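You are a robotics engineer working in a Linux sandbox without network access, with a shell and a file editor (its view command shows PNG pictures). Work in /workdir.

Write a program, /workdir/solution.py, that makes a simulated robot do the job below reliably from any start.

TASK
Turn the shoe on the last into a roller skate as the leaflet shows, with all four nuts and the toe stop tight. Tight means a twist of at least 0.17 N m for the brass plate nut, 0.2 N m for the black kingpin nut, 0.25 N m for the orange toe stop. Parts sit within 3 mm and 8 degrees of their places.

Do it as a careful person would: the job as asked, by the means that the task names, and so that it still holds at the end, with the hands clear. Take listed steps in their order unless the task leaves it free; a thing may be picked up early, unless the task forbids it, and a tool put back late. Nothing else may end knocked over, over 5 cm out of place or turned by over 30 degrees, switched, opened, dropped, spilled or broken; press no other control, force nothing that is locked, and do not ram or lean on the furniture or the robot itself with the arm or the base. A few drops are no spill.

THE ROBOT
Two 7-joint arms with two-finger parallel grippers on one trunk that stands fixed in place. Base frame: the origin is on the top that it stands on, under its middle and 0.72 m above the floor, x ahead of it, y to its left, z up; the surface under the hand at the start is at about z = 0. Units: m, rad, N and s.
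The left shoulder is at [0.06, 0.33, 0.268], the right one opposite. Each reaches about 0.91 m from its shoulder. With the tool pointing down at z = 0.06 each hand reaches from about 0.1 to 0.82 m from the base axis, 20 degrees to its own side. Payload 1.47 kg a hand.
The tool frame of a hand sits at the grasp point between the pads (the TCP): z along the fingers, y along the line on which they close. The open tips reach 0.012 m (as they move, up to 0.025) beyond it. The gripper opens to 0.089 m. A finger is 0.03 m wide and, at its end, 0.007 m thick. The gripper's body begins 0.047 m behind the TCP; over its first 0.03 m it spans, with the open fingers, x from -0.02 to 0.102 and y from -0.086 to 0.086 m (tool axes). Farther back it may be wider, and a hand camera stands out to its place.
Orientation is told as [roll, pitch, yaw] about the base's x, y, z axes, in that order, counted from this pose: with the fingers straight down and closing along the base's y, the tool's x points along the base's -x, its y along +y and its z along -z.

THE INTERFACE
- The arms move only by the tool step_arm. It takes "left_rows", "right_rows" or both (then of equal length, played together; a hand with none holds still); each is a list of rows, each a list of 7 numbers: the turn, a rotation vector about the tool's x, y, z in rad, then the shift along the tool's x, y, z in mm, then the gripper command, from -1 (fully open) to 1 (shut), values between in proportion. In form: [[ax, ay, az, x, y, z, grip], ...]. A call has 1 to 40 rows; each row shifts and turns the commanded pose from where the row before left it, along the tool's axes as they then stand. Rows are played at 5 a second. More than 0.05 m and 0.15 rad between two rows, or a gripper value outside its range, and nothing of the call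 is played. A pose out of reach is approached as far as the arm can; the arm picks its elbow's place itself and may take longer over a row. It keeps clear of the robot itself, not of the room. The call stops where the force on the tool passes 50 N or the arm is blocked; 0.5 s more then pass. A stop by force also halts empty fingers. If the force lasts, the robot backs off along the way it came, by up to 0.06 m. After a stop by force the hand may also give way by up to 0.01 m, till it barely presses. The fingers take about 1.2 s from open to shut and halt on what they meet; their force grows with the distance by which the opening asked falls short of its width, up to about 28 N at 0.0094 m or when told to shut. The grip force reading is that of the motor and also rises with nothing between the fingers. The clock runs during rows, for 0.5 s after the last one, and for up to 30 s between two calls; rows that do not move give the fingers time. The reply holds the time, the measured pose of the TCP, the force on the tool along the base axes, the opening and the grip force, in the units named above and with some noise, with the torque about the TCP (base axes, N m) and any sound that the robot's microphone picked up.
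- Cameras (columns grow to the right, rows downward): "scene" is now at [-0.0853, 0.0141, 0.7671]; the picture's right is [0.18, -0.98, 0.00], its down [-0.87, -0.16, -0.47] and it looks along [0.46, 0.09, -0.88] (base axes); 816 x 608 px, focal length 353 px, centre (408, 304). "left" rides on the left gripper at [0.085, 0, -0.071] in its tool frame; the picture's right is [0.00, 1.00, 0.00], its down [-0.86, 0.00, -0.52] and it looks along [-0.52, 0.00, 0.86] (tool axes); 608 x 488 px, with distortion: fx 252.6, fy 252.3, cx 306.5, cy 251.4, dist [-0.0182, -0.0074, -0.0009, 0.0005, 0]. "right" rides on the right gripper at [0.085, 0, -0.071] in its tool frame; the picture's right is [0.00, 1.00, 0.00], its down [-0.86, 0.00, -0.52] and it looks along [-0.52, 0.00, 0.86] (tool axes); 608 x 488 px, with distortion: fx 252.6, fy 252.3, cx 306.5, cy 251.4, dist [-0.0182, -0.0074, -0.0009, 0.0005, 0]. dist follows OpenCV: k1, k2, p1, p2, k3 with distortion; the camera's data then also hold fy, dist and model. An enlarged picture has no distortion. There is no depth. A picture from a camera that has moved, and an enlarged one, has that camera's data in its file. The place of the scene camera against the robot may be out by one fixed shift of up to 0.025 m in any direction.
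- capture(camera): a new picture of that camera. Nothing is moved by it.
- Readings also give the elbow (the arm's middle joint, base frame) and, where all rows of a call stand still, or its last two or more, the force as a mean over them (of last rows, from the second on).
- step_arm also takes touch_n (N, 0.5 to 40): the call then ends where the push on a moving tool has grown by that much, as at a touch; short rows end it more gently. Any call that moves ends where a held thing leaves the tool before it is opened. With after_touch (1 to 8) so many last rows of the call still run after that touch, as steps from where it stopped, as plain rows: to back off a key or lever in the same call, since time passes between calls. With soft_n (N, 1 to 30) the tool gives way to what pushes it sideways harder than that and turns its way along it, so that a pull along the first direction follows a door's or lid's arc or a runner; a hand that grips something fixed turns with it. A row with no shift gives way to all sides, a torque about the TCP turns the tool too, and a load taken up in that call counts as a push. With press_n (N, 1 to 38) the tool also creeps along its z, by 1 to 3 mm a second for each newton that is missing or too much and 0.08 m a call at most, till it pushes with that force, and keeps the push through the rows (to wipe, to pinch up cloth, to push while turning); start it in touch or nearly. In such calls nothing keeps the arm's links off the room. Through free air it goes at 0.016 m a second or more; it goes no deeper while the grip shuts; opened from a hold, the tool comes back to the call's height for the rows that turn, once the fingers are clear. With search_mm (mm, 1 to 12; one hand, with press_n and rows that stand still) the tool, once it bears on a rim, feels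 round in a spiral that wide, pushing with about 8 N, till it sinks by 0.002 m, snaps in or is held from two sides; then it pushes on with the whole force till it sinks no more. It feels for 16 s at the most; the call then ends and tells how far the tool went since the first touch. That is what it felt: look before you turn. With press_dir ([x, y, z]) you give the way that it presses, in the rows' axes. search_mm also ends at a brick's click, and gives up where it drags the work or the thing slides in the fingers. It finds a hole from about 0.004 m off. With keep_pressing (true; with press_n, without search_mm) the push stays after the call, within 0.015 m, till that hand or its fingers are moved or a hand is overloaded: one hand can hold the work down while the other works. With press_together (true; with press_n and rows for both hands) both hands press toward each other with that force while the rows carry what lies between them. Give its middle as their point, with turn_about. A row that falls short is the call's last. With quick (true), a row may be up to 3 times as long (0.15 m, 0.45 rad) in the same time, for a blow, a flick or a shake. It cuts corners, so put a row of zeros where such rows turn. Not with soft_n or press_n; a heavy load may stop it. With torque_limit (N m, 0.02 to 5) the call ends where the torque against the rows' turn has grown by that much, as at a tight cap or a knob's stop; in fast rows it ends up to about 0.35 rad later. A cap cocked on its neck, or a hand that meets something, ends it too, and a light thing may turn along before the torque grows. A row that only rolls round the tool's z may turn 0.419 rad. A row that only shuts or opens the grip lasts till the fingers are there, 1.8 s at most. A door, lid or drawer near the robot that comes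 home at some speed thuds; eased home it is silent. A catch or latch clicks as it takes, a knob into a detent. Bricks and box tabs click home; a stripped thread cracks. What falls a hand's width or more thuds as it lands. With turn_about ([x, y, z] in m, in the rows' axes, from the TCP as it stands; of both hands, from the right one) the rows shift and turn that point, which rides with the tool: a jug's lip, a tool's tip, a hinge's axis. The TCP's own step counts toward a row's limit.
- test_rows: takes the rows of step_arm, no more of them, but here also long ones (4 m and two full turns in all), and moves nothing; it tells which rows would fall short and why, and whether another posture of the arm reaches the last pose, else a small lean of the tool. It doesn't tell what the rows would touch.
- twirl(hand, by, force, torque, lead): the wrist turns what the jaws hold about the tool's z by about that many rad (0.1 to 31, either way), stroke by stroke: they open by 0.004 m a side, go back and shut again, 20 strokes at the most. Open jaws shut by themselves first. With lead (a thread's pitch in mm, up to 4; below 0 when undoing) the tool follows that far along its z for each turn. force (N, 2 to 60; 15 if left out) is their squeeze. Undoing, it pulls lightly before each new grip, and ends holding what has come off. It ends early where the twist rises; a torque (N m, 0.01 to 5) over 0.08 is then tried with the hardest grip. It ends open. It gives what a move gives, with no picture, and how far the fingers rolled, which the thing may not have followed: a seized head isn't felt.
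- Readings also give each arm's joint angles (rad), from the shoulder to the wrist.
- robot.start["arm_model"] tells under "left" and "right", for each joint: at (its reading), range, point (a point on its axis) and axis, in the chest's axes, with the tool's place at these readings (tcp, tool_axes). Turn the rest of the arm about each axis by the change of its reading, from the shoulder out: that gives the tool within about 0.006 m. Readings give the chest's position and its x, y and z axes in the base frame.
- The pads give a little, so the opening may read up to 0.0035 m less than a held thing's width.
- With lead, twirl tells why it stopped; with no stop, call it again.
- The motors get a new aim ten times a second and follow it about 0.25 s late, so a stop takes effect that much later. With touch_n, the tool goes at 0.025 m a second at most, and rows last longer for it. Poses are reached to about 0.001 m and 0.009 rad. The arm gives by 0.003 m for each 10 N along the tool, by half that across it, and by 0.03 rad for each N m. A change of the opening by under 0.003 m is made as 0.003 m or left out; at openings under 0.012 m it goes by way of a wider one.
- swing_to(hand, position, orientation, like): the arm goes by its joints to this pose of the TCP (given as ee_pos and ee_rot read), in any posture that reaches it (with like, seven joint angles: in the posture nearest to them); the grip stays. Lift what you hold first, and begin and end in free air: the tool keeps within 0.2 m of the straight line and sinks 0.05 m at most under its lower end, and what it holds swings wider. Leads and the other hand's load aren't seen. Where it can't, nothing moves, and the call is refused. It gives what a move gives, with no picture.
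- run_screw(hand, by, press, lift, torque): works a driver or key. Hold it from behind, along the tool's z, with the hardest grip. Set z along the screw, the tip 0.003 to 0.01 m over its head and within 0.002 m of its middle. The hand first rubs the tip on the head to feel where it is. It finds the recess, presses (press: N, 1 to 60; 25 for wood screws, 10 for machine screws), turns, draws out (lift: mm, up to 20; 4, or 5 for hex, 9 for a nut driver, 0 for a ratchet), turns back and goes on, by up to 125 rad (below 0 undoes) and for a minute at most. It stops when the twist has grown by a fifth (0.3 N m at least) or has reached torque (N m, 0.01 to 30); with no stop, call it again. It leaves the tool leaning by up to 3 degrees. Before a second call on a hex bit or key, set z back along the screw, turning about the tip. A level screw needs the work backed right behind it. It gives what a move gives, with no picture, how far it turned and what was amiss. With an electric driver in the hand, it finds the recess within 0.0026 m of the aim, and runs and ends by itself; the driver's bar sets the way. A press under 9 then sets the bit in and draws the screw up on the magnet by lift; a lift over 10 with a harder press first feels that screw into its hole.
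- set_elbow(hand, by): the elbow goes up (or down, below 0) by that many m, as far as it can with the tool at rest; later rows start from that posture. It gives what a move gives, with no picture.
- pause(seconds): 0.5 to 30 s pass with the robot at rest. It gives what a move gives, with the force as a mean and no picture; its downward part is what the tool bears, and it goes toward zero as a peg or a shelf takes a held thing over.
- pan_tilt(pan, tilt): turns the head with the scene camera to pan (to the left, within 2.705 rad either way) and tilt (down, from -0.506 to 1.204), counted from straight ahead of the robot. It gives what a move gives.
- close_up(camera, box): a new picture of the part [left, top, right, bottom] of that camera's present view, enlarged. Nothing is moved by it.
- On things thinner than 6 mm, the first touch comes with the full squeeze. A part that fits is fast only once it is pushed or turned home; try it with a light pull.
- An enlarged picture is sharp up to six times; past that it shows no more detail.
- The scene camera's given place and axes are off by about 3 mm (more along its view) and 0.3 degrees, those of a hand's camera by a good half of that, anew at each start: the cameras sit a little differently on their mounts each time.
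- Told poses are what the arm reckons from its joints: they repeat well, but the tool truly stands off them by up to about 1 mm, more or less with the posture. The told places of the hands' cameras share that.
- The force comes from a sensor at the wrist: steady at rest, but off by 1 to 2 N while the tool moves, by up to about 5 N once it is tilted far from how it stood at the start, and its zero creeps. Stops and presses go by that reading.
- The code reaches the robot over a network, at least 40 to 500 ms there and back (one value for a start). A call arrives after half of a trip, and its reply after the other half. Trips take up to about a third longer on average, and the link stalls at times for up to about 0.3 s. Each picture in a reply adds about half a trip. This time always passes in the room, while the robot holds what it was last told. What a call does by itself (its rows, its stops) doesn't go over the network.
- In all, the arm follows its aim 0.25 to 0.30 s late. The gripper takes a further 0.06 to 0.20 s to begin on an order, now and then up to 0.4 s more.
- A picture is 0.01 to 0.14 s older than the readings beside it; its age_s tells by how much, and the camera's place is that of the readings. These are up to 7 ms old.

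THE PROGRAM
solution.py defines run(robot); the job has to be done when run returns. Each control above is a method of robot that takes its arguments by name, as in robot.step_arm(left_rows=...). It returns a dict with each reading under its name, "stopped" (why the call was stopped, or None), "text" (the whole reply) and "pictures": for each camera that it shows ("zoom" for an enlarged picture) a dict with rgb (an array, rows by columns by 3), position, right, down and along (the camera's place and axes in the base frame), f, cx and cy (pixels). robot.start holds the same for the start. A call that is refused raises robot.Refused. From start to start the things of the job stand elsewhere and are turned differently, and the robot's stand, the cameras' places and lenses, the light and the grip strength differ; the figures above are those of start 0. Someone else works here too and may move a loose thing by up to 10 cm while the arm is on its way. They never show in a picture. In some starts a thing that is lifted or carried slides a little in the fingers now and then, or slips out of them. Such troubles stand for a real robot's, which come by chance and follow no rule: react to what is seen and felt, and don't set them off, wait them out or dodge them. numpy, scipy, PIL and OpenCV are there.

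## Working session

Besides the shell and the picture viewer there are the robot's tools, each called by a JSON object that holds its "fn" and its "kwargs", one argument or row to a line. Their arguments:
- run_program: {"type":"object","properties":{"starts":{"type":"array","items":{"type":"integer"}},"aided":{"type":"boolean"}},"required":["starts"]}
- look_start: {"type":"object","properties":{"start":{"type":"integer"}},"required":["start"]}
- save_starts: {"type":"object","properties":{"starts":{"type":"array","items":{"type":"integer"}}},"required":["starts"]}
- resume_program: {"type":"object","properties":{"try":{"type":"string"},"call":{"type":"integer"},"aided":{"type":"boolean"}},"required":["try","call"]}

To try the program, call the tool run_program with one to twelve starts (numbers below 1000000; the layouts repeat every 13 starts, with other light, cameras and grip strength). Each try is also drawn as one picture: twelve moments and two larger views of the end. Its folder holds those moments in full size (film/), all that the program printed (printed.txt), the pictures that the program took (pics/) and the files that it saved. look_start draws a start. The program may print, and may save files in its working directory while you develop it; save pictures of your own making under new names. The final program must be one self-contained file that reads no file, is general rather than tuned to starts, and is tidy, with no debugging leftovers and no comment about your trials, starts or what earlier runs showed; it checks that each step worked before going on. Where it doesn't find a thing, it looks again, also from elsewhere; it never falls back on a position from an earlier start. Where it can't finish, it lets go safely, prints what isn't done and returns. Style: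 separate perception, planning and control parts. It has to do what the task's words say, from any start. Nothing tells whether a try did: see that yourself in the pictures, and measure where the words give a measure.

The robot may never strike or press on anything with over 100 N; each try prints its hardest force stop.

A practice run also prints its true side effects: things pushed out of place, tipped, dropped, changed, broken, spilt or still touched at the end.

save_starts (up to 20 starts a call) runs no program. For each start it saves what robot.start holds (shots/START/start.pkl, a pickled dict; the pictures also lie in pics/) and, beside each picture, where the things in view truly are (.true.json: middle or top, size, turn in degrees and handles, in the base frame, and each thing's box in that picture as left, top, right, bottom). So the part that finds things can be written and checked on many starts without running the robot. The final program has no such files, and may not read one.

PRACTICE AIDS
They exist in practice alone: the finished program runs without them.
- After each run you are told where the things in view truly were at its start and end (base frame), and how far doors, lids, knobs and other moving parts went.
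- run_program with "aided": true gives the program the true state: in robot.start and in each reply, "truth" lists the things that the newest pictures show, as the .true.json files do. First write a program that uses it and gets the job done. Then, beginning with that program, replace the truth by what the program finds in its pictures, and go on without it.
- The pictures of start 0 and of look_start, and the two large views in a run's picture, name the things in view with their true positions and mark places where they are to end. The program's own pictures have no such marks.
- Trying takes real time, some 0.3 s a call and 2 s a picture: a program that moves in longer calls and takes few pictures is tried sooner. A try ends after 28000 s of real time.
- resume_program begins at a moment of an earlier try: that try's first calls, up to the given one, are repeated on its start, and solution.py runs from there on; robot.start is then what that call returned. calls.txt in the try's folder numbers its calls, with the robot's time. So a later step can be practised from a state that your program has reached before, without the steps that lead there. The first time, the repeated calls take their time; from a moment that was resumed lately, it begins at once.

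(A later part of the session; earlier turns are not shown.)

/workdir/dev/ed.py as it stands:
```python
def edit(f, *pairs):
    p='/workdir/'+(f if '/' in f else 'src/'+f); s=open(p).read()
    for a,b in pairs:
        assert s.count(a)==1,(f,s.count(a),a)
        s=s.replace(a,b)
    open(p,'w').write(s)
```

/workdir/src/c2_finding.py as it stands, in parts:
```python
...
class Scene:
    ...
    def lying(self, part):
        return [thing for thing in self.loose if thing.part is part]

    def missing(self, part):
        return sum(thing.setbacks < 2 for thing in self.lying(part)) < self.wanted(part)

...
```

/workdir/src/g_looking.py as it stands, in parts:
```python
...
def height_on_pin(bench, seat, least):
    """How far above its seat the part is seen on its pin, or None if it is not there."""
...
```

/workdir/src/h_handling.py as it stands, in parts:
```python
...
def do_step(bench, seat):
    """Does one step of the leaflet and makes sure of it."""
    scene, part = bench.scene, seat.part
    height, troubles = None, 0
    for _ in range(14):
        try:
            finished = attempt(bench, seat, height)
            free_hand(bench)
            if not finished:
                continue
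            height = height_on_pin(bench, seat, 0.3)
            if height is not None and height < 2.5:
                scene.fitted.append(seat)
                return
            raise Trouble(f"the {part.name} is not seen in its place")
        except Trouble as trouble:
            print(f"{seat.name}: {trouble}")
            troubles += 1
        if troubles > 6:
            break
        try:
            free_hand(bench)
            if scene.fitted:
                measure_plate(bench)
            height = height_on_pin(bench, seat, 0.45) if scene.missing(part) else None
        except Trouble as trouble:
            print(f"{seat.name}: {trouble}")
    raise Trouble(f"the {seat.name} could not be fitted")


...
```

```bash
cd /workdir; cat src/c2_finding.py src/e_grasping.py
```

```text
# =================================================================================================
# Perception: finding the shoe and the loose parts
# =================================================================================================

@dataclass(eq=False)
class Thing:
    part: Part
    pose: np.ndarray
    quality: float = 1.0                                # how well it was seen
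    failed: list = field(default_factory=list)          # the tool poses that did not get it
    setbacks: int = 0                                   # how often it could not be taken

    @property
    def place(self):
        return place_of(self.pose)

    @property
    def points(self):
        return carry(self.pose, self.part.shape.skin)

    @property
    def rough(self):
        """Its place, and its heading if it has one."""
        return shift(*self.place) @ aligning(Y, Y if self.part in ROUND else self.pose[:3, 1] * (1, 1, 0))

    @property
    def width(self):
        """How far apart it keeps the jaws, if it is a load in the tool's frame."""
        return WHEEL_WIDTH if self.part is TRUCK and abs(self.pose[1, 1]) > 0.7 else self.part.width

    def overlaps(self, other):
        return any(length((a.points - b.place)[:, :2]).min() < 5 for a, b in ((self, other), (other, self)))

    def correct(self, seen):
        """Takes over a new sighting; which end of a ring is its top is known better from before."""
        top = self.pose[:3, 2]
        remembered = self.part in RINGS and abs(seen.pose[:3, 2] @ top) > 0.6
        self.pose, self.quality = facing(seen.pose, top) if remembered else seen.pose, seen.quality


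def find_sole(picture, middle, reach):
    """The best match for the rim of the sole, however it is turned."""
    poses = [shift(*middle[:2], SOLE_TOP) @ turn(Z, yaw) for yaw in range(0, 360, 6)]
    fits = [fit_shape(SOLE, fit.pose, [picture], (30, 30, 0.1, 0.1, 0.1, 10), 4)
            for fit in search_shape(SOLE, poses, picture, reach, 3.0)[:6]]
    return max(fits, key=lambda fit: fit.quality)


def find_studs(picture, shoe):
    """The shoe's pose by its two studs, near an expected one."""
    poses = [shoe @ turn(Z, yaw) @ shift(z=z) for yaw in (-2, 0, 2) for z in (-3.5, 0, 3.5)]
    start = search_shape(STUDS, poses, picture, 12, 0.4)[0].pose
    return fit_shape(STUDS, start, [picture], (10, 10, 10, 0.02, 0.02, 5), 0.8, prior=shoe)


def calibrate(sightings):
    """From (tool, shoe as seen) pairs: the shoe's pose, the camera's error in the tool's frame,
    and how far the sightings disagree."""
    matrix = np.vstack([np.c_[X, Y, -tool[:3, :3]] for tool, _ in sightings])
    seen = np.concatenate([place_of(shoe) - SOLE_TOP * Z for _, shoe in sightings])
    answer = np.linalg.lstsq(matrix, seen, rcond=None)[0]
    along = sum(shoe[:3, 0] for _, shoe in sightings) * (1, 1, 0)
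    return shift(*answer[:2], SOLE_TOP) @ aligning(X, along), answer[2:], np.abs(matrix @ answer - seen).max()


def board_tint(picture, ground):
    """The gains that give the board its own colour in a picture, or None if too little shows."""
    points = BOARD.skin(20)
    points = carry(ground.shoe, points[points[:, 2] == FLOOR])
    points = points[picture.shows(points)]
    return BOARD_COLOUR / np.median(picture.colours(points), 0) if len(points) > 40 else None


def has_colour(part, rgb):
    hue, saturation, value = np.moveaxis(cv2.cvtColor(np.float32(rgb).reshape(-1, 1, 3), cv2.COLOR_RGB2HSV), -1, 0)
    tests = [(low <= measure) & (measure <= high)
             for measure, (low, high) in zip(((hue + 40) % 360 - 40, saturation, value), part.colour)]
    return np.all(tests, axis=0).reshape(np.shape(rgb)[:-1])


def peaks_of(scores, least, apart):
    """The (row, column) of each summit of a map, the highest first."""
    summits = (scores >= least) & (scores == cv2.dilate(scores, np.ones((apart, apart))))
    cells = []
    for cell in sorted(zip(*np.nonzero(summits)), key=lambda cell: -scores[cell]):
        if all(length(np.subtract(cell, other)) > apart / 2 for other in cells):
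            cells.append(cell)
    return cells


def in_range(picture, points):
    """Which points a picture shows well enough to tell whether a small part lies there."""
    offsets = points - picture.eye
    return picture.frames(points, 14) & (length(offsets[..., :2]) < -0.9 * offsets[..., 2])


def ground_view(picture, ground):
    """The board and the table around it, as if seen from above."""
    view = TopView(picture, carry(ground.shoe, (np.mean(BOARD_X), np.mean(BOARD_Y), FLOOR + 9)), 540, 2.0)
    view.shown &= ground.over(BOARD, view.points, 120)
    return view


def sole_view(picture, ground):
    view = TopView(picture, carry(ground.shoe, 9 * Z), 190, 2.0)
    view.shown &= ground.over(DECKS[0], view.points, 5)
    return view


def find_spots(view, least):
    """Places in a top view where something the size of a ring differs from all around it."""
    levels = np.log(cv2.GaussianBlur(view.rgb, (0, 0), 0.7) + 25)
    look = levels - 0.55 * levels.mean(2, keepdims=True)
    differences = []
    for angle in range(0, 360, 20):
        inner, near, far = (np.roll(look, np.rint(turn(Z, angle)[:2, 0] * radius / view.pixel).astype(int), (0, 1))
                            for radius in (7.5, 14.5, 19))
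        differences.append(np.maximum(length(inner - near), length(inner - far)))
    scores = cv2.GaussianBlur(np.sort(differences, axis=0)[1:5].mean(0), (0, 0), 0.8) * view.shown
    return [shift(*view.points[cell]) for cell in peaks_of(scores, least, 11)]


def find_patches(part, view):
    """Rough poses of a large part, by where a top view has its colour in its outline."""
    mask = (has_colour(part, view.rgb) & view.shown).astype(np.float32)
    outline = Shape(*part.shape.solids[:2])
    count = int(1.15 * np.abs(outline.skin).max() / view.pixel) + 6
    cells = view.pixel * np.stack(np.meshgrid(*[np.arange(-count, count + 1)] * 2, [1.0]), -1)[:, :, 0]
    yaws, scores = [0] if part is TOE_STOP else range(0, 180, 10), []
    for yaw in yaws:
        inside = outline.holds(carry(turn(Z, -yaw), cells)).astype(np.float32)
        around = cv2.dilate(inside, np.ones((11, 11))) - cv2.dilate(inside, np.ones((5, 5)))
        scores.append(cv2.filter2D(mask, -1, inside / inside.sum() - around / around.sum()))
    return [shift(*view.points[cell]) @ turn(Z, yaws[np.argmax([layer[cell] for layer in scores])])
            for cell in peaks_of(np.max(scores, axis=0), 0.45, 21)]


def ways_to_lie(part):
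    """The turns in which a part may lie, the usual one first."""
    if part is PLATE:
        return [turn(Z, yaw + flip) for yaw in (0, -4, 4) for flip in (0, 180)]
    if part is TRUCK:
        return [turn(Z, yaw + flip) @ turn(Y, droop)
                for droop in (TRUCK_DROOP, 5, 42) for yaw in (0, -7, 7) for flip in (0, 180)]
    leans = [turn(Z, yaw) @ turn(Y, 36) for yaw in range(0, 360, 30)]
    if part is TOE_STOP:
        return [np.eye(4), turn(Y, 180), *leans, *(turn(Z, yaw) @ turn(Y, 90) for yaw in range(0, 360, 20))]
    return [np.eye(4), *leans, *(turn(Z, yaw) @ turn(Y, 90) for yaw in range(0, 180, 20))]


def rested(part, pose, picture, ground):
    """A pose slid along the line of sight until the part lies on the ground."""
    for _ in range(2):
        pose = moved_to(pose, picture.onto_level(place_of(pose), pose[2, 3] - ground.gap(part.shape, pose)))
    return pose


def colour_share(part, pose, picture):
    """The share of a part's visible surface that has the part's colour, or is all glare."""
    points = part.shape.skin[::1 + len(part.shape.skin) // 400]
    points = carry(pose, points[part.shape.in_sight(points, carry(inverse(pose), picture.eye))])
    colours = picture.colours(points)
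    suits = np.maximum(has_colour(part, colours), ((colours / picture.tint).max(1) > 245) * (part is BRASS) * 0.5)
    return np.sum(suits * picture.shows(points)) / max(picture.shows(points).sum(), 1)


def credence(part, fit, pictures):
    """How far a fit is to be believed, by its edges and its colour."""
    if part not in ROUND:
        return fit.quality
    colours = np.mean([min(1, 0.3 + colour_share(part, fit.pose, picture)) for picture in pictures])
    return fit.quality * colours * (1.25 if part in (BRASS, BLACK) else 1)      # knurled rims blur


def distinctness(shape, pose, picture):
    """From 0 to 1: how far a shape shows whole, with edges every way, and stands out all round."""
    points, tangents = picture.edges_of(shape, pose)
    if len(points) < 5:
        return 0.0
    points, tangents = carry(pose, points), tangents @ pose[:3, :3].T
    sure = picture.edge_offsets(points, tangents, 0.35)[2] + 1e-6
    ways = unit(picture.project(points + tangents) - picture.project(points))
    evenness = eigvalsh((ways * sure[:, None]).T @ ways, ways.T @ ways + 1e-6 * np.eye(2))[0] / sure.mean()
    wholeness = picture.shows(carry(pose, shape.edges(carry(inverse(pose), picture.eye))[0])).mean()

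    hull = cv2.convexHull(np.float32(picture.project(carry(pose, shape.skin))))[:, 0]
    round_trip = np.cumsum(length(hull - np.roll(hull, 1, 0)))
    stations = np.linspace(0, round_trip[-1], 36, endpoint=False)
    rim = np.stack([np.interp(stations, round_trip, values, period=round_trip[-1]) for values in hull.T], -1)
    outward = unit(rim - rim.mean(0)) * picture.focal[0] / length(place_of(pose) - picture.eye)
    inner, outer = np.log(sample(picture.rgb, np.stack([rim - 1.3 * outward, rim + 2 * outward])) + 25)
    contrast = np.mean(np.minimum(length(inner - outer) / 0.25, 1) ** 2)
    return evenness * wholeness * (0.15 + 0.85 * contrast)


def bedded(part, pose, pictures, ground):
    """A fitted pose, corrected by what is known of things that lie on the ground.

    A ring looks alike from both ends.  Its top is taken to face up or, if it lies on its side,
    away from the board that it has toppled off.
    """
    if part in RINGS:
        pose = facing(pose, Z + 0.5 * ground.outward(place_of(pose)))
    if part in ROUND and abs(pose[2, 2]) > np.cos(np.radians(6)):
        pose = shift(*place_of(pose)) @ turn(Y, 0 if pose[2, 2] > 0 else 180)
    gap = ground.gap(part.shape, pose)
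    if len(pictures) == 1 and abs(gap) < 7:
        return rested(part, pose, pictures[0], ground)
    return shift(z=-gap) @ pose if -5 < gap < 2.5 else pose


def locate(part, rough, pictures, ground, reach=12.0):
    """The part as it lies near a rough pose, by one picture or more."""
    last, pixel = pictures[-1], 0.6 if part in RINGS else 1.2
    poses = [rested(part, rough @ way, last, ground) for way in ways_to_lie(part)]
    starts = [(fit, (4, 4, 4, 15, 15, 15), 0.9) for fit in search_shape(part.shape, poses, last, reach, pixel)[:3]]
    if part is not TRUCK:
        flat = search_shape(part.shape, poses[:1] if part in ROUND else poses, last, reach, pixel)[:2]
        starts += [(fit, (4, 4, 0.5, 0.2, 0.2, 3), 1.0) for fit in flat]
    things = []
    for start, doubt, trust in starts:
        fit = fit_shape(part.shape, rested(part, start.pose, last, ground), pictures, doubt, 2.5 * pixel)
        if part in RINGS:
            trust *= max(distinctness(part.shape, fit.pose, picture) for picture in pictures)
            trust *= np.interp(abs(ground.gap(part.shape, fit.pose)), (3, 7), (1.2, 0.9))
        things.append(Thing(part, bedded(part, fit.pose, pictures, ground), trust * credence(part, fit, pictures)))
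    return max(things, key=lambda thing: thing.quality)


def identify(parts, rough, pictures, ground):
    """Which of some parts lies at a rough pose, and how; None if none of them does."""
    around = carry(rough, [turn(Z, angle)[:3, 0] * radius for angle in range(0, 360, 15) for radius in (5, 7, 9)])
    colours = pictures[-1].colours(around)
    things = [locate(part, rough, pictures, ground, 13 if part in RINGS else 15) for part in parts
              if part in LARGE or has_colour(part, colours).mean() > (0.03 if part is BRASS else 0.15)]
    return max((thing for thing in things if thing.quality > 0.36), key=lambda thing: thing.quality, default=None)


def find_in_hand(load, tool, picture):
    """A load as it really sits between the jaws, in the tool's frame."""
    part, expected = load.part, tool @ load.pose
    closing = np.abs(load.pose[1, :3])

    def fit(start, way, angle):
        doubt = np.r_[0.3 + way * (1 - closing), 0.5 + angle * closing + 5 * Y * (part is TRUCK)]
        return fit_shape(part.shape, start, [picture], doubt, 1.2 if part in RINGS else 2.0, prior=expected)

    angles = np.arange(-4, 5) * min(10, 400 / part.size)
    slid = search_shape(part.shape, [expected @ turn(closing, angle) for angle in angles], picture, 10,
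                        0.5 if part in RINGS else 1.0)
    firm = fit(expected, 0.6, 2)
    loose = max((fit(start.pose, 4, 20) for start in slid[:3]), key=lambda fit: fit.quality)
    best = loose if loose.quality > max(firm.quality + 0.08, 0.4) else firm
    pose = inverse(tool) @ best.pose
    return Thing(part, moved_to(pose, place_of(pose) * (1, 0, 1)), best.quality)


def find_on_pin(seat, place, picture):
    """The part as it sits on the pin of its seat, at whatever height."""
    things = []
    for height in np.arange(0, seat.entry + 1, 3):
        fit = fit_shape(seat.part.shape, shift(z=height) @ place, [picture], (0.6, 0.6, 2, 2, 2, 2), 1.2)
        things.append(Thing(seat.part, fit.pose, credence(seat.part, fit, [picture]) * (1.15 if height == 0 else 1)))
    return max(things, key=lambda thing: thing.quality)


class Scene:
    """What is known of the shoe, of what is fitted to it and of the loose parts."""

    def __init__(self, shoe, shoulders):
        self.shoe = shoe
        self.plate = np.eye(4)              # in the shoe's frame
        self.fitted, self.loose = [], []
        self.trunk = Shape(tube(110, 0, 700), *(tube(diameter, 0, height, shift(*at[:2])) for at in shoulders
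                                                for diameter, height in ((126, 330), (160, 26))), step=7)

    @property
    def ground(self):
        return Ground(self.shoe)

    @property
    def skate(self):
        return self.shoe @ self.plate

    def place_for(self, seat):
        return self.skate @ seat.pose

    def wanted(self, part):
        return part.count - sum(seat.part is part for seat in self.fitted)

    def lying(self, part):
        return [thing for thing in self.loose if thing.part is part]

    def missing(self, part):
        return sum(thing.setbacks < 2 for thing in self.lying(part)) < self.wanted(part)

    def add(self, thing):
        """Notes a thing.  Of two that would lie in one another, the larger or better seen one stays."""
        def rank(thing):
            return thing.part.size * (thing.part in LARGE), thing.quality

        rivals = [other for other in self.loose if thing.overlaps(other)]
        if all(rank(thing) > rank(rival) for rival in rivals):
            self.loose = [other for other in self.loose if other not in rivals] + [thing]

    def solids(self, things):
        """(shape, pose) pairs of all that stands fast and of some loose things."""
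        return [(self.trunk, np.eye(4)), (STANDS, self.shoe), (SHOE, self.skate), (STUDS, self.skate),
                *((seat.part.shape, self.place_for(seat)) for seat in self.fitted),
                *((thing.part.shape, thing.pose) for thing in things)]


# =================================================================================================
# Planning: how to take a part, how to bring it to its seat and where to put it down
# =================================================================================================

STEEPEST = 62.0         # the tool's tilt
HOVER = 75.0            # the gap between a carried part and the sole
RELEASE = 6.0           # how much wider the jaws go to leave a part


@dataclass
class Grasp:
    tool: np.ndarray        # where the jaws shut
    load: Thing             # the part in the tool's frame, once they are shut
    opening: float
    cost: float
    ready: np.ndarray = None        # the posture from which the hand goes straight in

    @property
    def before(self):
        return self.tool @ shift(z=-85 if self.load.part in RINGS else -100)

    @property
    def after(self):
        return shift(z=60) @ self.tool


def squared(thing):
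    """The pose of a round part, turned about its axis till its y axis lies level."""
    axis = thing.pose[:3, 2]
    heading = np.arctan2(axis[1], axis[0]) if length(axis[:2]) > 1e-3 else 0.0
    return shift(*thing.place) @ spin(heading * Z) @ turn(Y, angle_between(axis, Z))


def holds(part):
    """The ways to hold a part, as (cost, the tool's pose in the part's frame)."""
    def tool(aside=0.0, short=0.0, width=part.width):
        return DOWN @ shift(-aside, 0, part.bite - short - finger_reach(width))

    if part is PLATE:
        return [(0.0, shift(14, 0, 3) @ turn(Z, yaw) @ tool()) for yaw in (0, 180)]
    if part is TRUCK:
        by_hanger = [(roll / 4, turn(Y, -roll) @ shift(y=side * 14) @ turn(Z, yaw) @ tool())
                     for roll in (0, 8) for side in (-1, 1) for yaw in (-90, 90)]
        by_wheel = [(2.0, turn(Y, -roll) @ shift(y=side * WHEEL_Y) @ turn(Z, yaw) @ tool(0, 13, WHEEL_WIDTH))
                    for roll in range(-15, 76, 10) for side in (-1, 1) for yaw in (0, 180)]
        return by_hanger + by_wheel
    waist = 8 if part is TOE_STOP else 0
    return [(abs(lean) / 10 + off_centre + off_depth, shift(z=waist) @ turn(Y, lean) @ tool(aside, short))
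            for lean in (*range(-165, 166, 15), -8, 8, -20, 20, -37, 37)
            for aside, off_centre in ((3, 0), (-4, 0.6), (10, 1.2), (-10, 1.2))
            for short, off_depth in ((0, 0), (2, 1), (-3, 0))[:3 if abs(lean) > 20 else 2]]


def grasp_poses(thing, hold):
    """The tool poses at which shutting the jaws gives a hold."""
    if thing.part not in ROUND:
        return [thing.pose @ hold]
    pose = squared(thing)
    return [pose @ turn(Z, yaw) @ hold for yaw in range(0, 360, 15)]


def seatings(room, seat, place, load, joints):
    """The (tool pose, posture above it) pairs that bring a load to rest on its pin, the best first."""
    if tilt_of(inverse(load.pose) @ DOWN) > (24 if load.part in ROUND else 12) or load.width != load.part.width:
        return
    boxes = hand_shape(round(load.width), round(load.width + RELEASE)).solids
    now, ranked = room.arm.forward(joints)[0], []
    for yaw in range(0, 360, 15) if load.part in ROUND else [0]:
        tool = shift(z=seat.landing) @ place @ turn(Z, yaw) @ inverse(load.pose)
        gap = min(room.clearance(boxes, shift(z=z) @ tool, enough=4) for z in (0, 15))
        if gap > 0.8 or load.part not in ROUND:
            ranked.append((gap_between(now, tool)[1] / 200 - gap, yaw, tool))
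    for *_, tool in sorted(ranked):
        posture = room.reach(hover_over(tool, load), tool)
        if posture is not None:
            yield tool, posture


def hover_over(tool, load):
    return shift(z=SOLE_TOP + HOVER - carry(tool, load.points)[:, 2].min()) @ tool


def lettings(load):
    """The (cost, turn, height) at which a load can be let go over level ground, so that it comes to
    lie well; the best first."""
    part = load.part
    if part in ROUND:
        upright = (0, 9) if part is TOE_STOP else (0, 11, 22, 32)
        tilts = {side * tilt for tilt in (*upright, 80, 90, 100, 170, 180) for side in (-1, 1)}
    else:
        tilts = [TRUCK_DROOP, 10, 0] if part is TRUCK else [0]
    hand = hand_shape(round(load.width), round(load.width + 2 * RELEASE))
    found = []
    for tilt in tilts:
        lying = turn(Y, tilt)
        tool = lying @ inverse(load.pose)
        if tilt_of(tool @ DOWN) <= STEEPEST:
            bottom, tips = carry(lying, part.shape.skin)[:, 2].min(), carry(tool, hand.skin)[:, 2].min() - 0.7
            if tips > bottom - 2.5:
                wrong = abs(tilt - TRUCK_DROOP * (part is TRUCK))
                cost = wrong / 10 + max(bottom - tips, 0) + tilt_of(tool @ DOWN) / 25
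                found.append((cost, lying, -min(bottom, tips)))
    return sorted(found, key=lambda letting: letting[0])


def put_downs(room, load, near):
    """The (tool pose, posture above it) pairs that lay a load on a free spot of the board."""
    part, ground = load.part, room.ground
    spots = carry(ground.shoe, [(x, y, FLOOR) for x in spaced(*BOARD_X, 30) for y in spaced(*BOARD_Y, 30)])
    spots = spots[ground.over(BOARD, spots, -min(part.size, 50) - 22)]
    spots = [spot for spot in spots if length((room.points - spot)[:, :2]).min() > min(part.size, 45) + 22]
    tall = room.points[room.points[:, 2] > 100]
    spots.sort(key=lambda spot: length(spot - near) + 2 * abs(length((spot - room.arm.shoulder)[:2]) - 400)
               - 3 * min(length((tall - spot)[:, :2]).min(), 140))
    boxes = hand_boxes(load.width + 2 * RELEASE, load)
    for _, lying, height in lettings(load):
        for spot in spots[:25]:
            for yaw in range(0, 360, 30):
                tool = shift(*spot) @ shift(z=height) @ turn(Z, yaw) @ lying @ inverse(load.pose)
                if room.clearance(boxes, tool, -50 * Z) > 14:
                    posture = room.reach(shift(z=60) @ tool, tool, tool @ shift(z=-50))
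                    if posture is not None:
                        yield tool, posture


def grasps(thing, wanted=None):
    """All ways to take a thing, the plainest first; those turned otherwise than wanted cost more."""
    found = []
    for cost, hold in holds(thing.part):
        load = Thing(thing.part, inverse(hold))
        for tool in grasp_poses(thing, hold):
            tilt = angle_between(tool[:3, 2], -Z)
            if tilt <= STEEPEST and all(sum(gap_between(tool, failed)) > 10 for failed in thing.failed):
                awkward = tilt / 30 + 3 * abs(tool[2, 1])
                astray = 0 if wanted is None or gap_between(tool, wanted)[1] < 18 else 2.5
                found += [Grasp(tool, load, load.width + play, cost + awkward + astray + tight)
                          for play, tight in ((12, 0), (7, 1.5))]
    return sorted(found, key=lambda grasp: grasp.cost)


def approach(room, grasp):
    """The posture from which the hand goes straight in to a grasp and lifts the thing, or None."""
    poses = grasp.before, grasp.tool, grasp.after
    cramped = min(length(carry(pose, WRIST) - room.arm.shoulder) for pose in poses) < 235
    postures = (room.reach(*poses, swivel=swivel) for swivel in ((0, SWIVEL, -SWIVEL) if cramped else (0,)))
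    return next((posture for posture in postures if posture is not None), None)


def best_grasp(room, thing, seat, place, joints, wanted=None):
    """The handiest way for one arm to take a thing for its seat, or None.

    A grasp from which the thing has to be put down and taken anew costs more.
    """
    @lru_cache(maxsize=None)
    def sequel(load):
        if next(seatings(room, seat, place, load, joints), None):
            return 0.0
        return min([5 + cost for cost, *_ in lettings(load)], default=np.inf)

    best = None
    for grasp in grasps(thing, wanted):
        limit = np.inf if best is None else best.cost
        if grasp.cost >= limit:
            break
        if grasp.cost + sequel(grasp.load) >= limit:
            continue
        hand = hand_shape(round(grasp.load.width), round(grasp.opening))
        gap = room.clearance(hand.solids, grasp.tool, -60 * Z, enough=8)
        height = room.height_of(carry(grasp.tool, hand.skin)) if gap > 2 else 0
        grasp.cost += sequel(grasp.load) + (8 - gap) / 3 + max(2 - height, 0)
        if height > 0.6 and grasp.cost < limit:
            grasp.ready = approach(room, grasp)
            if grasp.ready is not None:
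                grasp.cost += 0.3 * travel_time(joints, grasp.ready) + 2 * abs(grasp.ready[2])
                best = grasp if grasp.cost < limit else best
    return best
```

```bash
cd /workdir/dev; python3 - <<'E'
from ed import edit
edit('h_handling.py',
("""    for _ in range(14):
        try:
            finished""", """    for _ in range(14):
        known = len(scene.lying(part)) + (height is not None)
        try:
            finished"""),
("""            height = height_on_pin(bench, seat, 0.45) if scene.missing(part) else None
""", """            astray = scene.missing(part) or len(scene.lying(part)) < known
            height = height_on_pin(bench, seat, 0.45) if astray else None
"""))
E
cd ..; dev/build.sh dev/debug.py; cat dev/fake.py; cat src/d_motion.py
```

```text
2062 solution.py
"""kinematic stand-in for dry runs"""
import pickle,json,glob,numpy as np,copy
from scipy.spatial.transform import Rotation as Rot
class Fake:
    class Refused(Exception): pass
    def __init__(s,S,n):
        s.S=S; s.start=pickle.load(open(f'/workdir/shots/{n}/start.pkl','rb')); th={}
        for f in glob.glob(f'/workdir/shots/{n}/pics/*.true.json'):
            for t in json.load(open(f))['things']: th[t['name'],tuple(t['centre'])]=t
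        s.start['truth']=list(th.values()); s.r=dict(s.start)
        s.k={a:S.Arm(s,a).kinematics for a in ('left','right')}
    def set(s,a,q):
        T=s.k[a].forward(q)[0]; s.r=dict(s.r); s.r[a+'_joint angles']=list(q); s.r[a+'_ee_pos']=list(T[:3,3]/1000); s.r[a+'_ee_rot']=list(Rot.from_matrix((T@s.S.DOWN)[:3,:3]).as_euler('xyz')); s.r['t']+=2; return s.r
    def swing_to(s,hand,position,orientation,like): return s.set(hand,np.array(like))
    def step_arm(s,**k): return s.r
    def test_rows(s,**k): return s.r
    def capture(s,camera): return s.r
    def close_up(s,camera,box): r=dict(s.r); r['pictures']={'zoom':r['pictures'][camera]}; return r


# =================================================================================================
# Planning: the arm's postures, the free room, and ways through it
# =================================================================================================

WRIST = (0, 0, -247)        # in the tool's frame
SWIVEL = 0.95               # rad; an elbow that leans so far lets the wrist come nearer the shoulder
TRAVEL_HEIGHT = 320.0


class Kinematics:
    """Where a seven-joint arm's tool is for given joint angles, and the other way round."""

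    def __init__(self, model, chest):
        self.zero = np.array(model["at"])
        self.low, self.high = np.array(model["range"]).T
        self.points = carry(chest, 1000 * np.array(model["point"]))
        self.axes = unit(model["axis"]) @ chest[:3, :3].T
        tool = shift(*(1000 * np.array(model["tcp"])))
        tool[:3, :3] = Rotation.from_matrix(np.array(model["tool_axes"]).T).as_matrix()
        self.tool = chest @ tool
        self.shoulder = self.points[0]
        self.sense = np.sign(self.axes[0, 2])

    def forward(self, joints):
        """The tool's pose, and a point on each joint's axis and its direction."""
        rotation, offset = np.eye(3), np.zeros(3)
        points, axes = np.empty((2, 7, 3))
        for i, change in enumerate(joints - self.zero):
            points[i], axes[i] = rotation @ self.points[i] + offset, rotation @ self.axes[i]
            rotation = rotation @ cv2.Rodrigues(change * self.axes[i])[0]
            offset = points[i] - rotation @ self.points[i]
        pose = shift(*offset)
        pose[:3, :3] = rotation
        return pose @ self.tool, points, axes

    def solve(self, goal, joints, keep_swivel=False):
        """The joint angles near the given ones that bring the tool to a pose, or None."""
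        joints, least = np.array(joints, float), np.inf
        for count in range(25):
            pose, points, axes = self.forward(joints)
            error = np.r_[(goal - pose)[:3, 3] / 300, rotation_vector(goal @ inverse(pose))]
            if length(error) < 3e-4:
                return joints
            if count > 5 and length(error) > 0.9 * least:
                break
            least = length(error)
            jacobian = np.vstack([np.cross(axes, pose[:3, 3] - points).T / 300, axes.T])
            jacobian[:, 2] *= not keep_swivel
            change = jacobian.T @ np.linalg.solve(jacobian @ jacobian.T + 1e-3 * np.eye(6), error)
            joints += change / max(1, np.abs(change).max() / 0.5)
            joints[:6] = np.clip(joints, self.low, self.high)[:6]
        return None

    def slack(self, joints):
        """How far the joints are from the ends of their ranges."""
        return min((joints - self.low).min(), (self.high - joints).min())

    def bearing(self, place):
        return np.arctan2(*(place - self.shoulder)[1::-1])

    def posture(self, goal, swivel=0.0):
        """Elbow-up joint angles for a tool pose that leave every joint some play, or None."""
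        bearing = self.bearing(carry(goal, WRIST))
        roll = (bearing - np.arctan2(-goal[1, 0], -goal[0, 0])) % (2 * np.pi) - np.pi
        guess = np.array([self.sense * bearing, -0.3, 0, 2.4, 0, 1.0, self.sense * roll])
        joints = self.solve(goal, guess + swivel * np.array([-0.65, 0, 1, 0, 0.9, 0, -0.6]), keep_swivel=True)
        if joints is None:
            return None
        joints[6] = (joints[6] + np.pi) % (2 * np.pi) - np.pi
        return joints if self.slack(joints) > 0.05 and abs(joints[4]) < 2.0 else None

    def follow(self, joints, goal):
        """The joint angles after a straight move to a pose, or None if a joint runs out."""
        start = self.forward(joints)[0]
        steps = 1 + int(gap_between(start, goal)[0] / 30)
        turning = rotation_vector(inverse(start) @ goal)
        for share in np.arange(1, steps + 1) / steps:
            place = start[:3, 3] + share * (goal - start)[:3, 3]
            after = self.solve(moved_to(start @ spin(share * turning), place), joints)
            if after is None or self.slack(after) < 0.02 or np.abs(after - joints).max() > 0.6:
                return None
            joints = after
        return joints

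    def raised(self, joints, height):
        """A posture above the given one with the tool upright and the wrist rolled alike."""
        place = place_of(self.forward(joints)[0])
        bearing = self.bearing(place)
        radius = np.clip(length((place - self.shoulder)[:2]), 260, 560)
        place = self.shoulder * (1, 1, 0) + (radius * np.cos(bearing), radius * np.sin(bearing), height)
        yaw = bearing - np.pi - self.sense * np.clip(joints[6], -2.9, 2.9)
        return self.posture(shift(*place) @ spin(yaw * Z) @ DOWN)


def hand_boxes(opening, load=None):
    """The boxes, in the tool's frame, around the hand and what it holds."""
    boxes = hand_shape(round(opening), round(opening)).solids
    return boxes if load is None else (*boxes, Box(*zip(load.points.min(0), load.points.max(0))))


class Room:
    """Everything that one arm must keep clear of, as points, and the ground."""

    def __init__(self, arm, ground, solids):
        self.arm, self.ground = arm, ground
        self.points = np.concatenate([carry(pose, shape.skin) for shape, pose in solids])
        self.foreign = self.points[length((self.points - arm.shoulder)[:, :2]) > 90][::3]

    def height_of(self, points, margin=1.0):
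        """How far the lowest of some points is above the board or the table."""
        points = points[points[:, 2] < points[:, 2].min() + BOARD_TOP]
        return (points[:, 2] - self.ground.level(points, margin, ())).min()

    def clearance(self, boxes, tool, sweep=np.zeros(3), enough=30.0):
        """The least distance to the things from boxes on the tool, while it shifts along its axes."""
        low = np.array([box.low for box in boxes]) + np.minimum(sweep, 0)
        high = np.array([box.high for box in boxes]) + np.maximum(sweep, 0)
        points = carry(inverse(tool), self.points)
        points = points[((points > low.min(0) - enough) & (points < high.max(0) + enough)).all(1), None]
        gaps = np.maximum(np.maximum(low - points, points - high), 0)
        return np.sqrt(np.einsum("ijk,ijk->ij", gaps, gaps).min(initial=enough ** 2))

    def arm_clearance(self, joints, boxes):
        """The least distance from the hand and the forearm to anything, the ground included."""
        tool = self.arm.forward(joints)[0]
        corners = np.array([list(itertools.product(*zip(box.low, box.high))) for box in boxes]).reshape(-1, 3)
        return min(self.clearance(boxes, tool), self.link_clearance(joints), self.height_of(carry(tool, corners), 10))

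    def link_clearance(self, joints):
        elbow, wrist = self.arm.forward(joints)[1][[3, 5]]
        return length(self.foreign[:, None] - np.linspace(elbow, wrist, 5)).min() - 60

    def reach(self, *poses, swivel=0.0):
        """The posture at the first of some poses, if the tool can go on straight through the others."""
        postures = [self.arm.posture(poses[0], swivel)]
        for pose in poses[1:]:
            postures.append(None if postures[-1] is None else self.arm.follow(postures[-1], pose))
        if postures[-1] is not None and min(map(self.link_clearance, postures)) > 10:
            return postures[0]
        return None

    def sees(self, eye, target):
        """Whether nothing tall stands between an eye and a target."""
        offsets = self.points[self.points[:, 2] > target[2] + 45] - target
        line = unit(eye - target)
        offsets = offsets[offsets @ line < length(eye - target)]
        return length(np.cross(offsets, line)).min(initial=np.inf) > 16


def routes(room, start, goal, boxes):
    """Lists of postures that lead by joint moves from start to goal, the best first."""
    def clearance(a, b):
        steps = 2 + int(max(np.abs(b - a)[:6].max() / 0.06, abs(b - a)[6] / 0.2))
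        return min(room.arm_clearance(joints, boxes) for joints in np.linspace(a, b, steps))

    wanted = min(18.0, *(0.85 * room.arm_clearance(end, boxes) for end in (start, goal)))
    up, over = room.arm.raised(start, TRAVEL_HEIGHT), room.arm.raised(goal, TRAVEL_HEIGHT)
    unrolled = None if over is None else room.arm.raised(np.r_[start[:6], over[6]], TRAVEL_HEIGHT)
    second_best = []
    for vias in ([], [up], [over], [up, over], [up, unrolled, over]):
        if all(via is not None for via in vias):
            route = [*vias, goal]
            least = min(clearance(a, b) for a, b in zip([start, *vias], route))
            if least >= max(wanted, 4):
                yield route
            elif least >= 4:
                second_best.append((-least, len(second_best), route))
    yield from (route for *_, route in sorted(second_best))


def travel_time(start, goal):
    return max(np.abs(goal - start)[:6].max(), 0.5 * abs(goal - start)[6])


def viewpoints(room, joints, target, height, boxes):
    """Postures from which the hand's camera looks down at a target, the handiest first."""
    for extra, aside in ((0, 0.25), (0, 0), (60, 0.1), (60, 0.4), (130, 0.1), (130, 0.45)):
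        found = []
        for yaw in range(0, 360, 20):
            eye = shift(*target) @ shift(z=height + extra) @ turn(Z, yaw) @ DOWN @ shift(aside * (height + extra))
            tool = eye @ shift(*-CAMERA_PLACE)
            if room.clearance(boxes, tool) >= 22 and room.sees(place_of(eye), target):
                posture = room.reach(tool)
                if posture is not None:
                    found.append(posture)
        yield from sorted(found, key=lambda posture: travel_time(joints, posture))[:3]


def parking(arm):
    """A posture that leaves the table to the other arm."""
    bearing = 55 * np.sign(arm.shoulder[1])
    return arm.posture(shift(*arm.shoulder[:2], TRAVEL_HEIGHT) @ turn(Z, bearing) @ shift(300) @ turn(Z, 180) @ DOWN)


def parked_shape(arm):
    """The room that a parked arm takes."""
    foot, hand = shift(*arm.shoulder[:2]), arm.forward(parking(arm))[0]
    return Shape(tube(170, 0, 205, foot), tube(285, 205, 600, foot), tube(230, -300, 30, hand), step=7)
```

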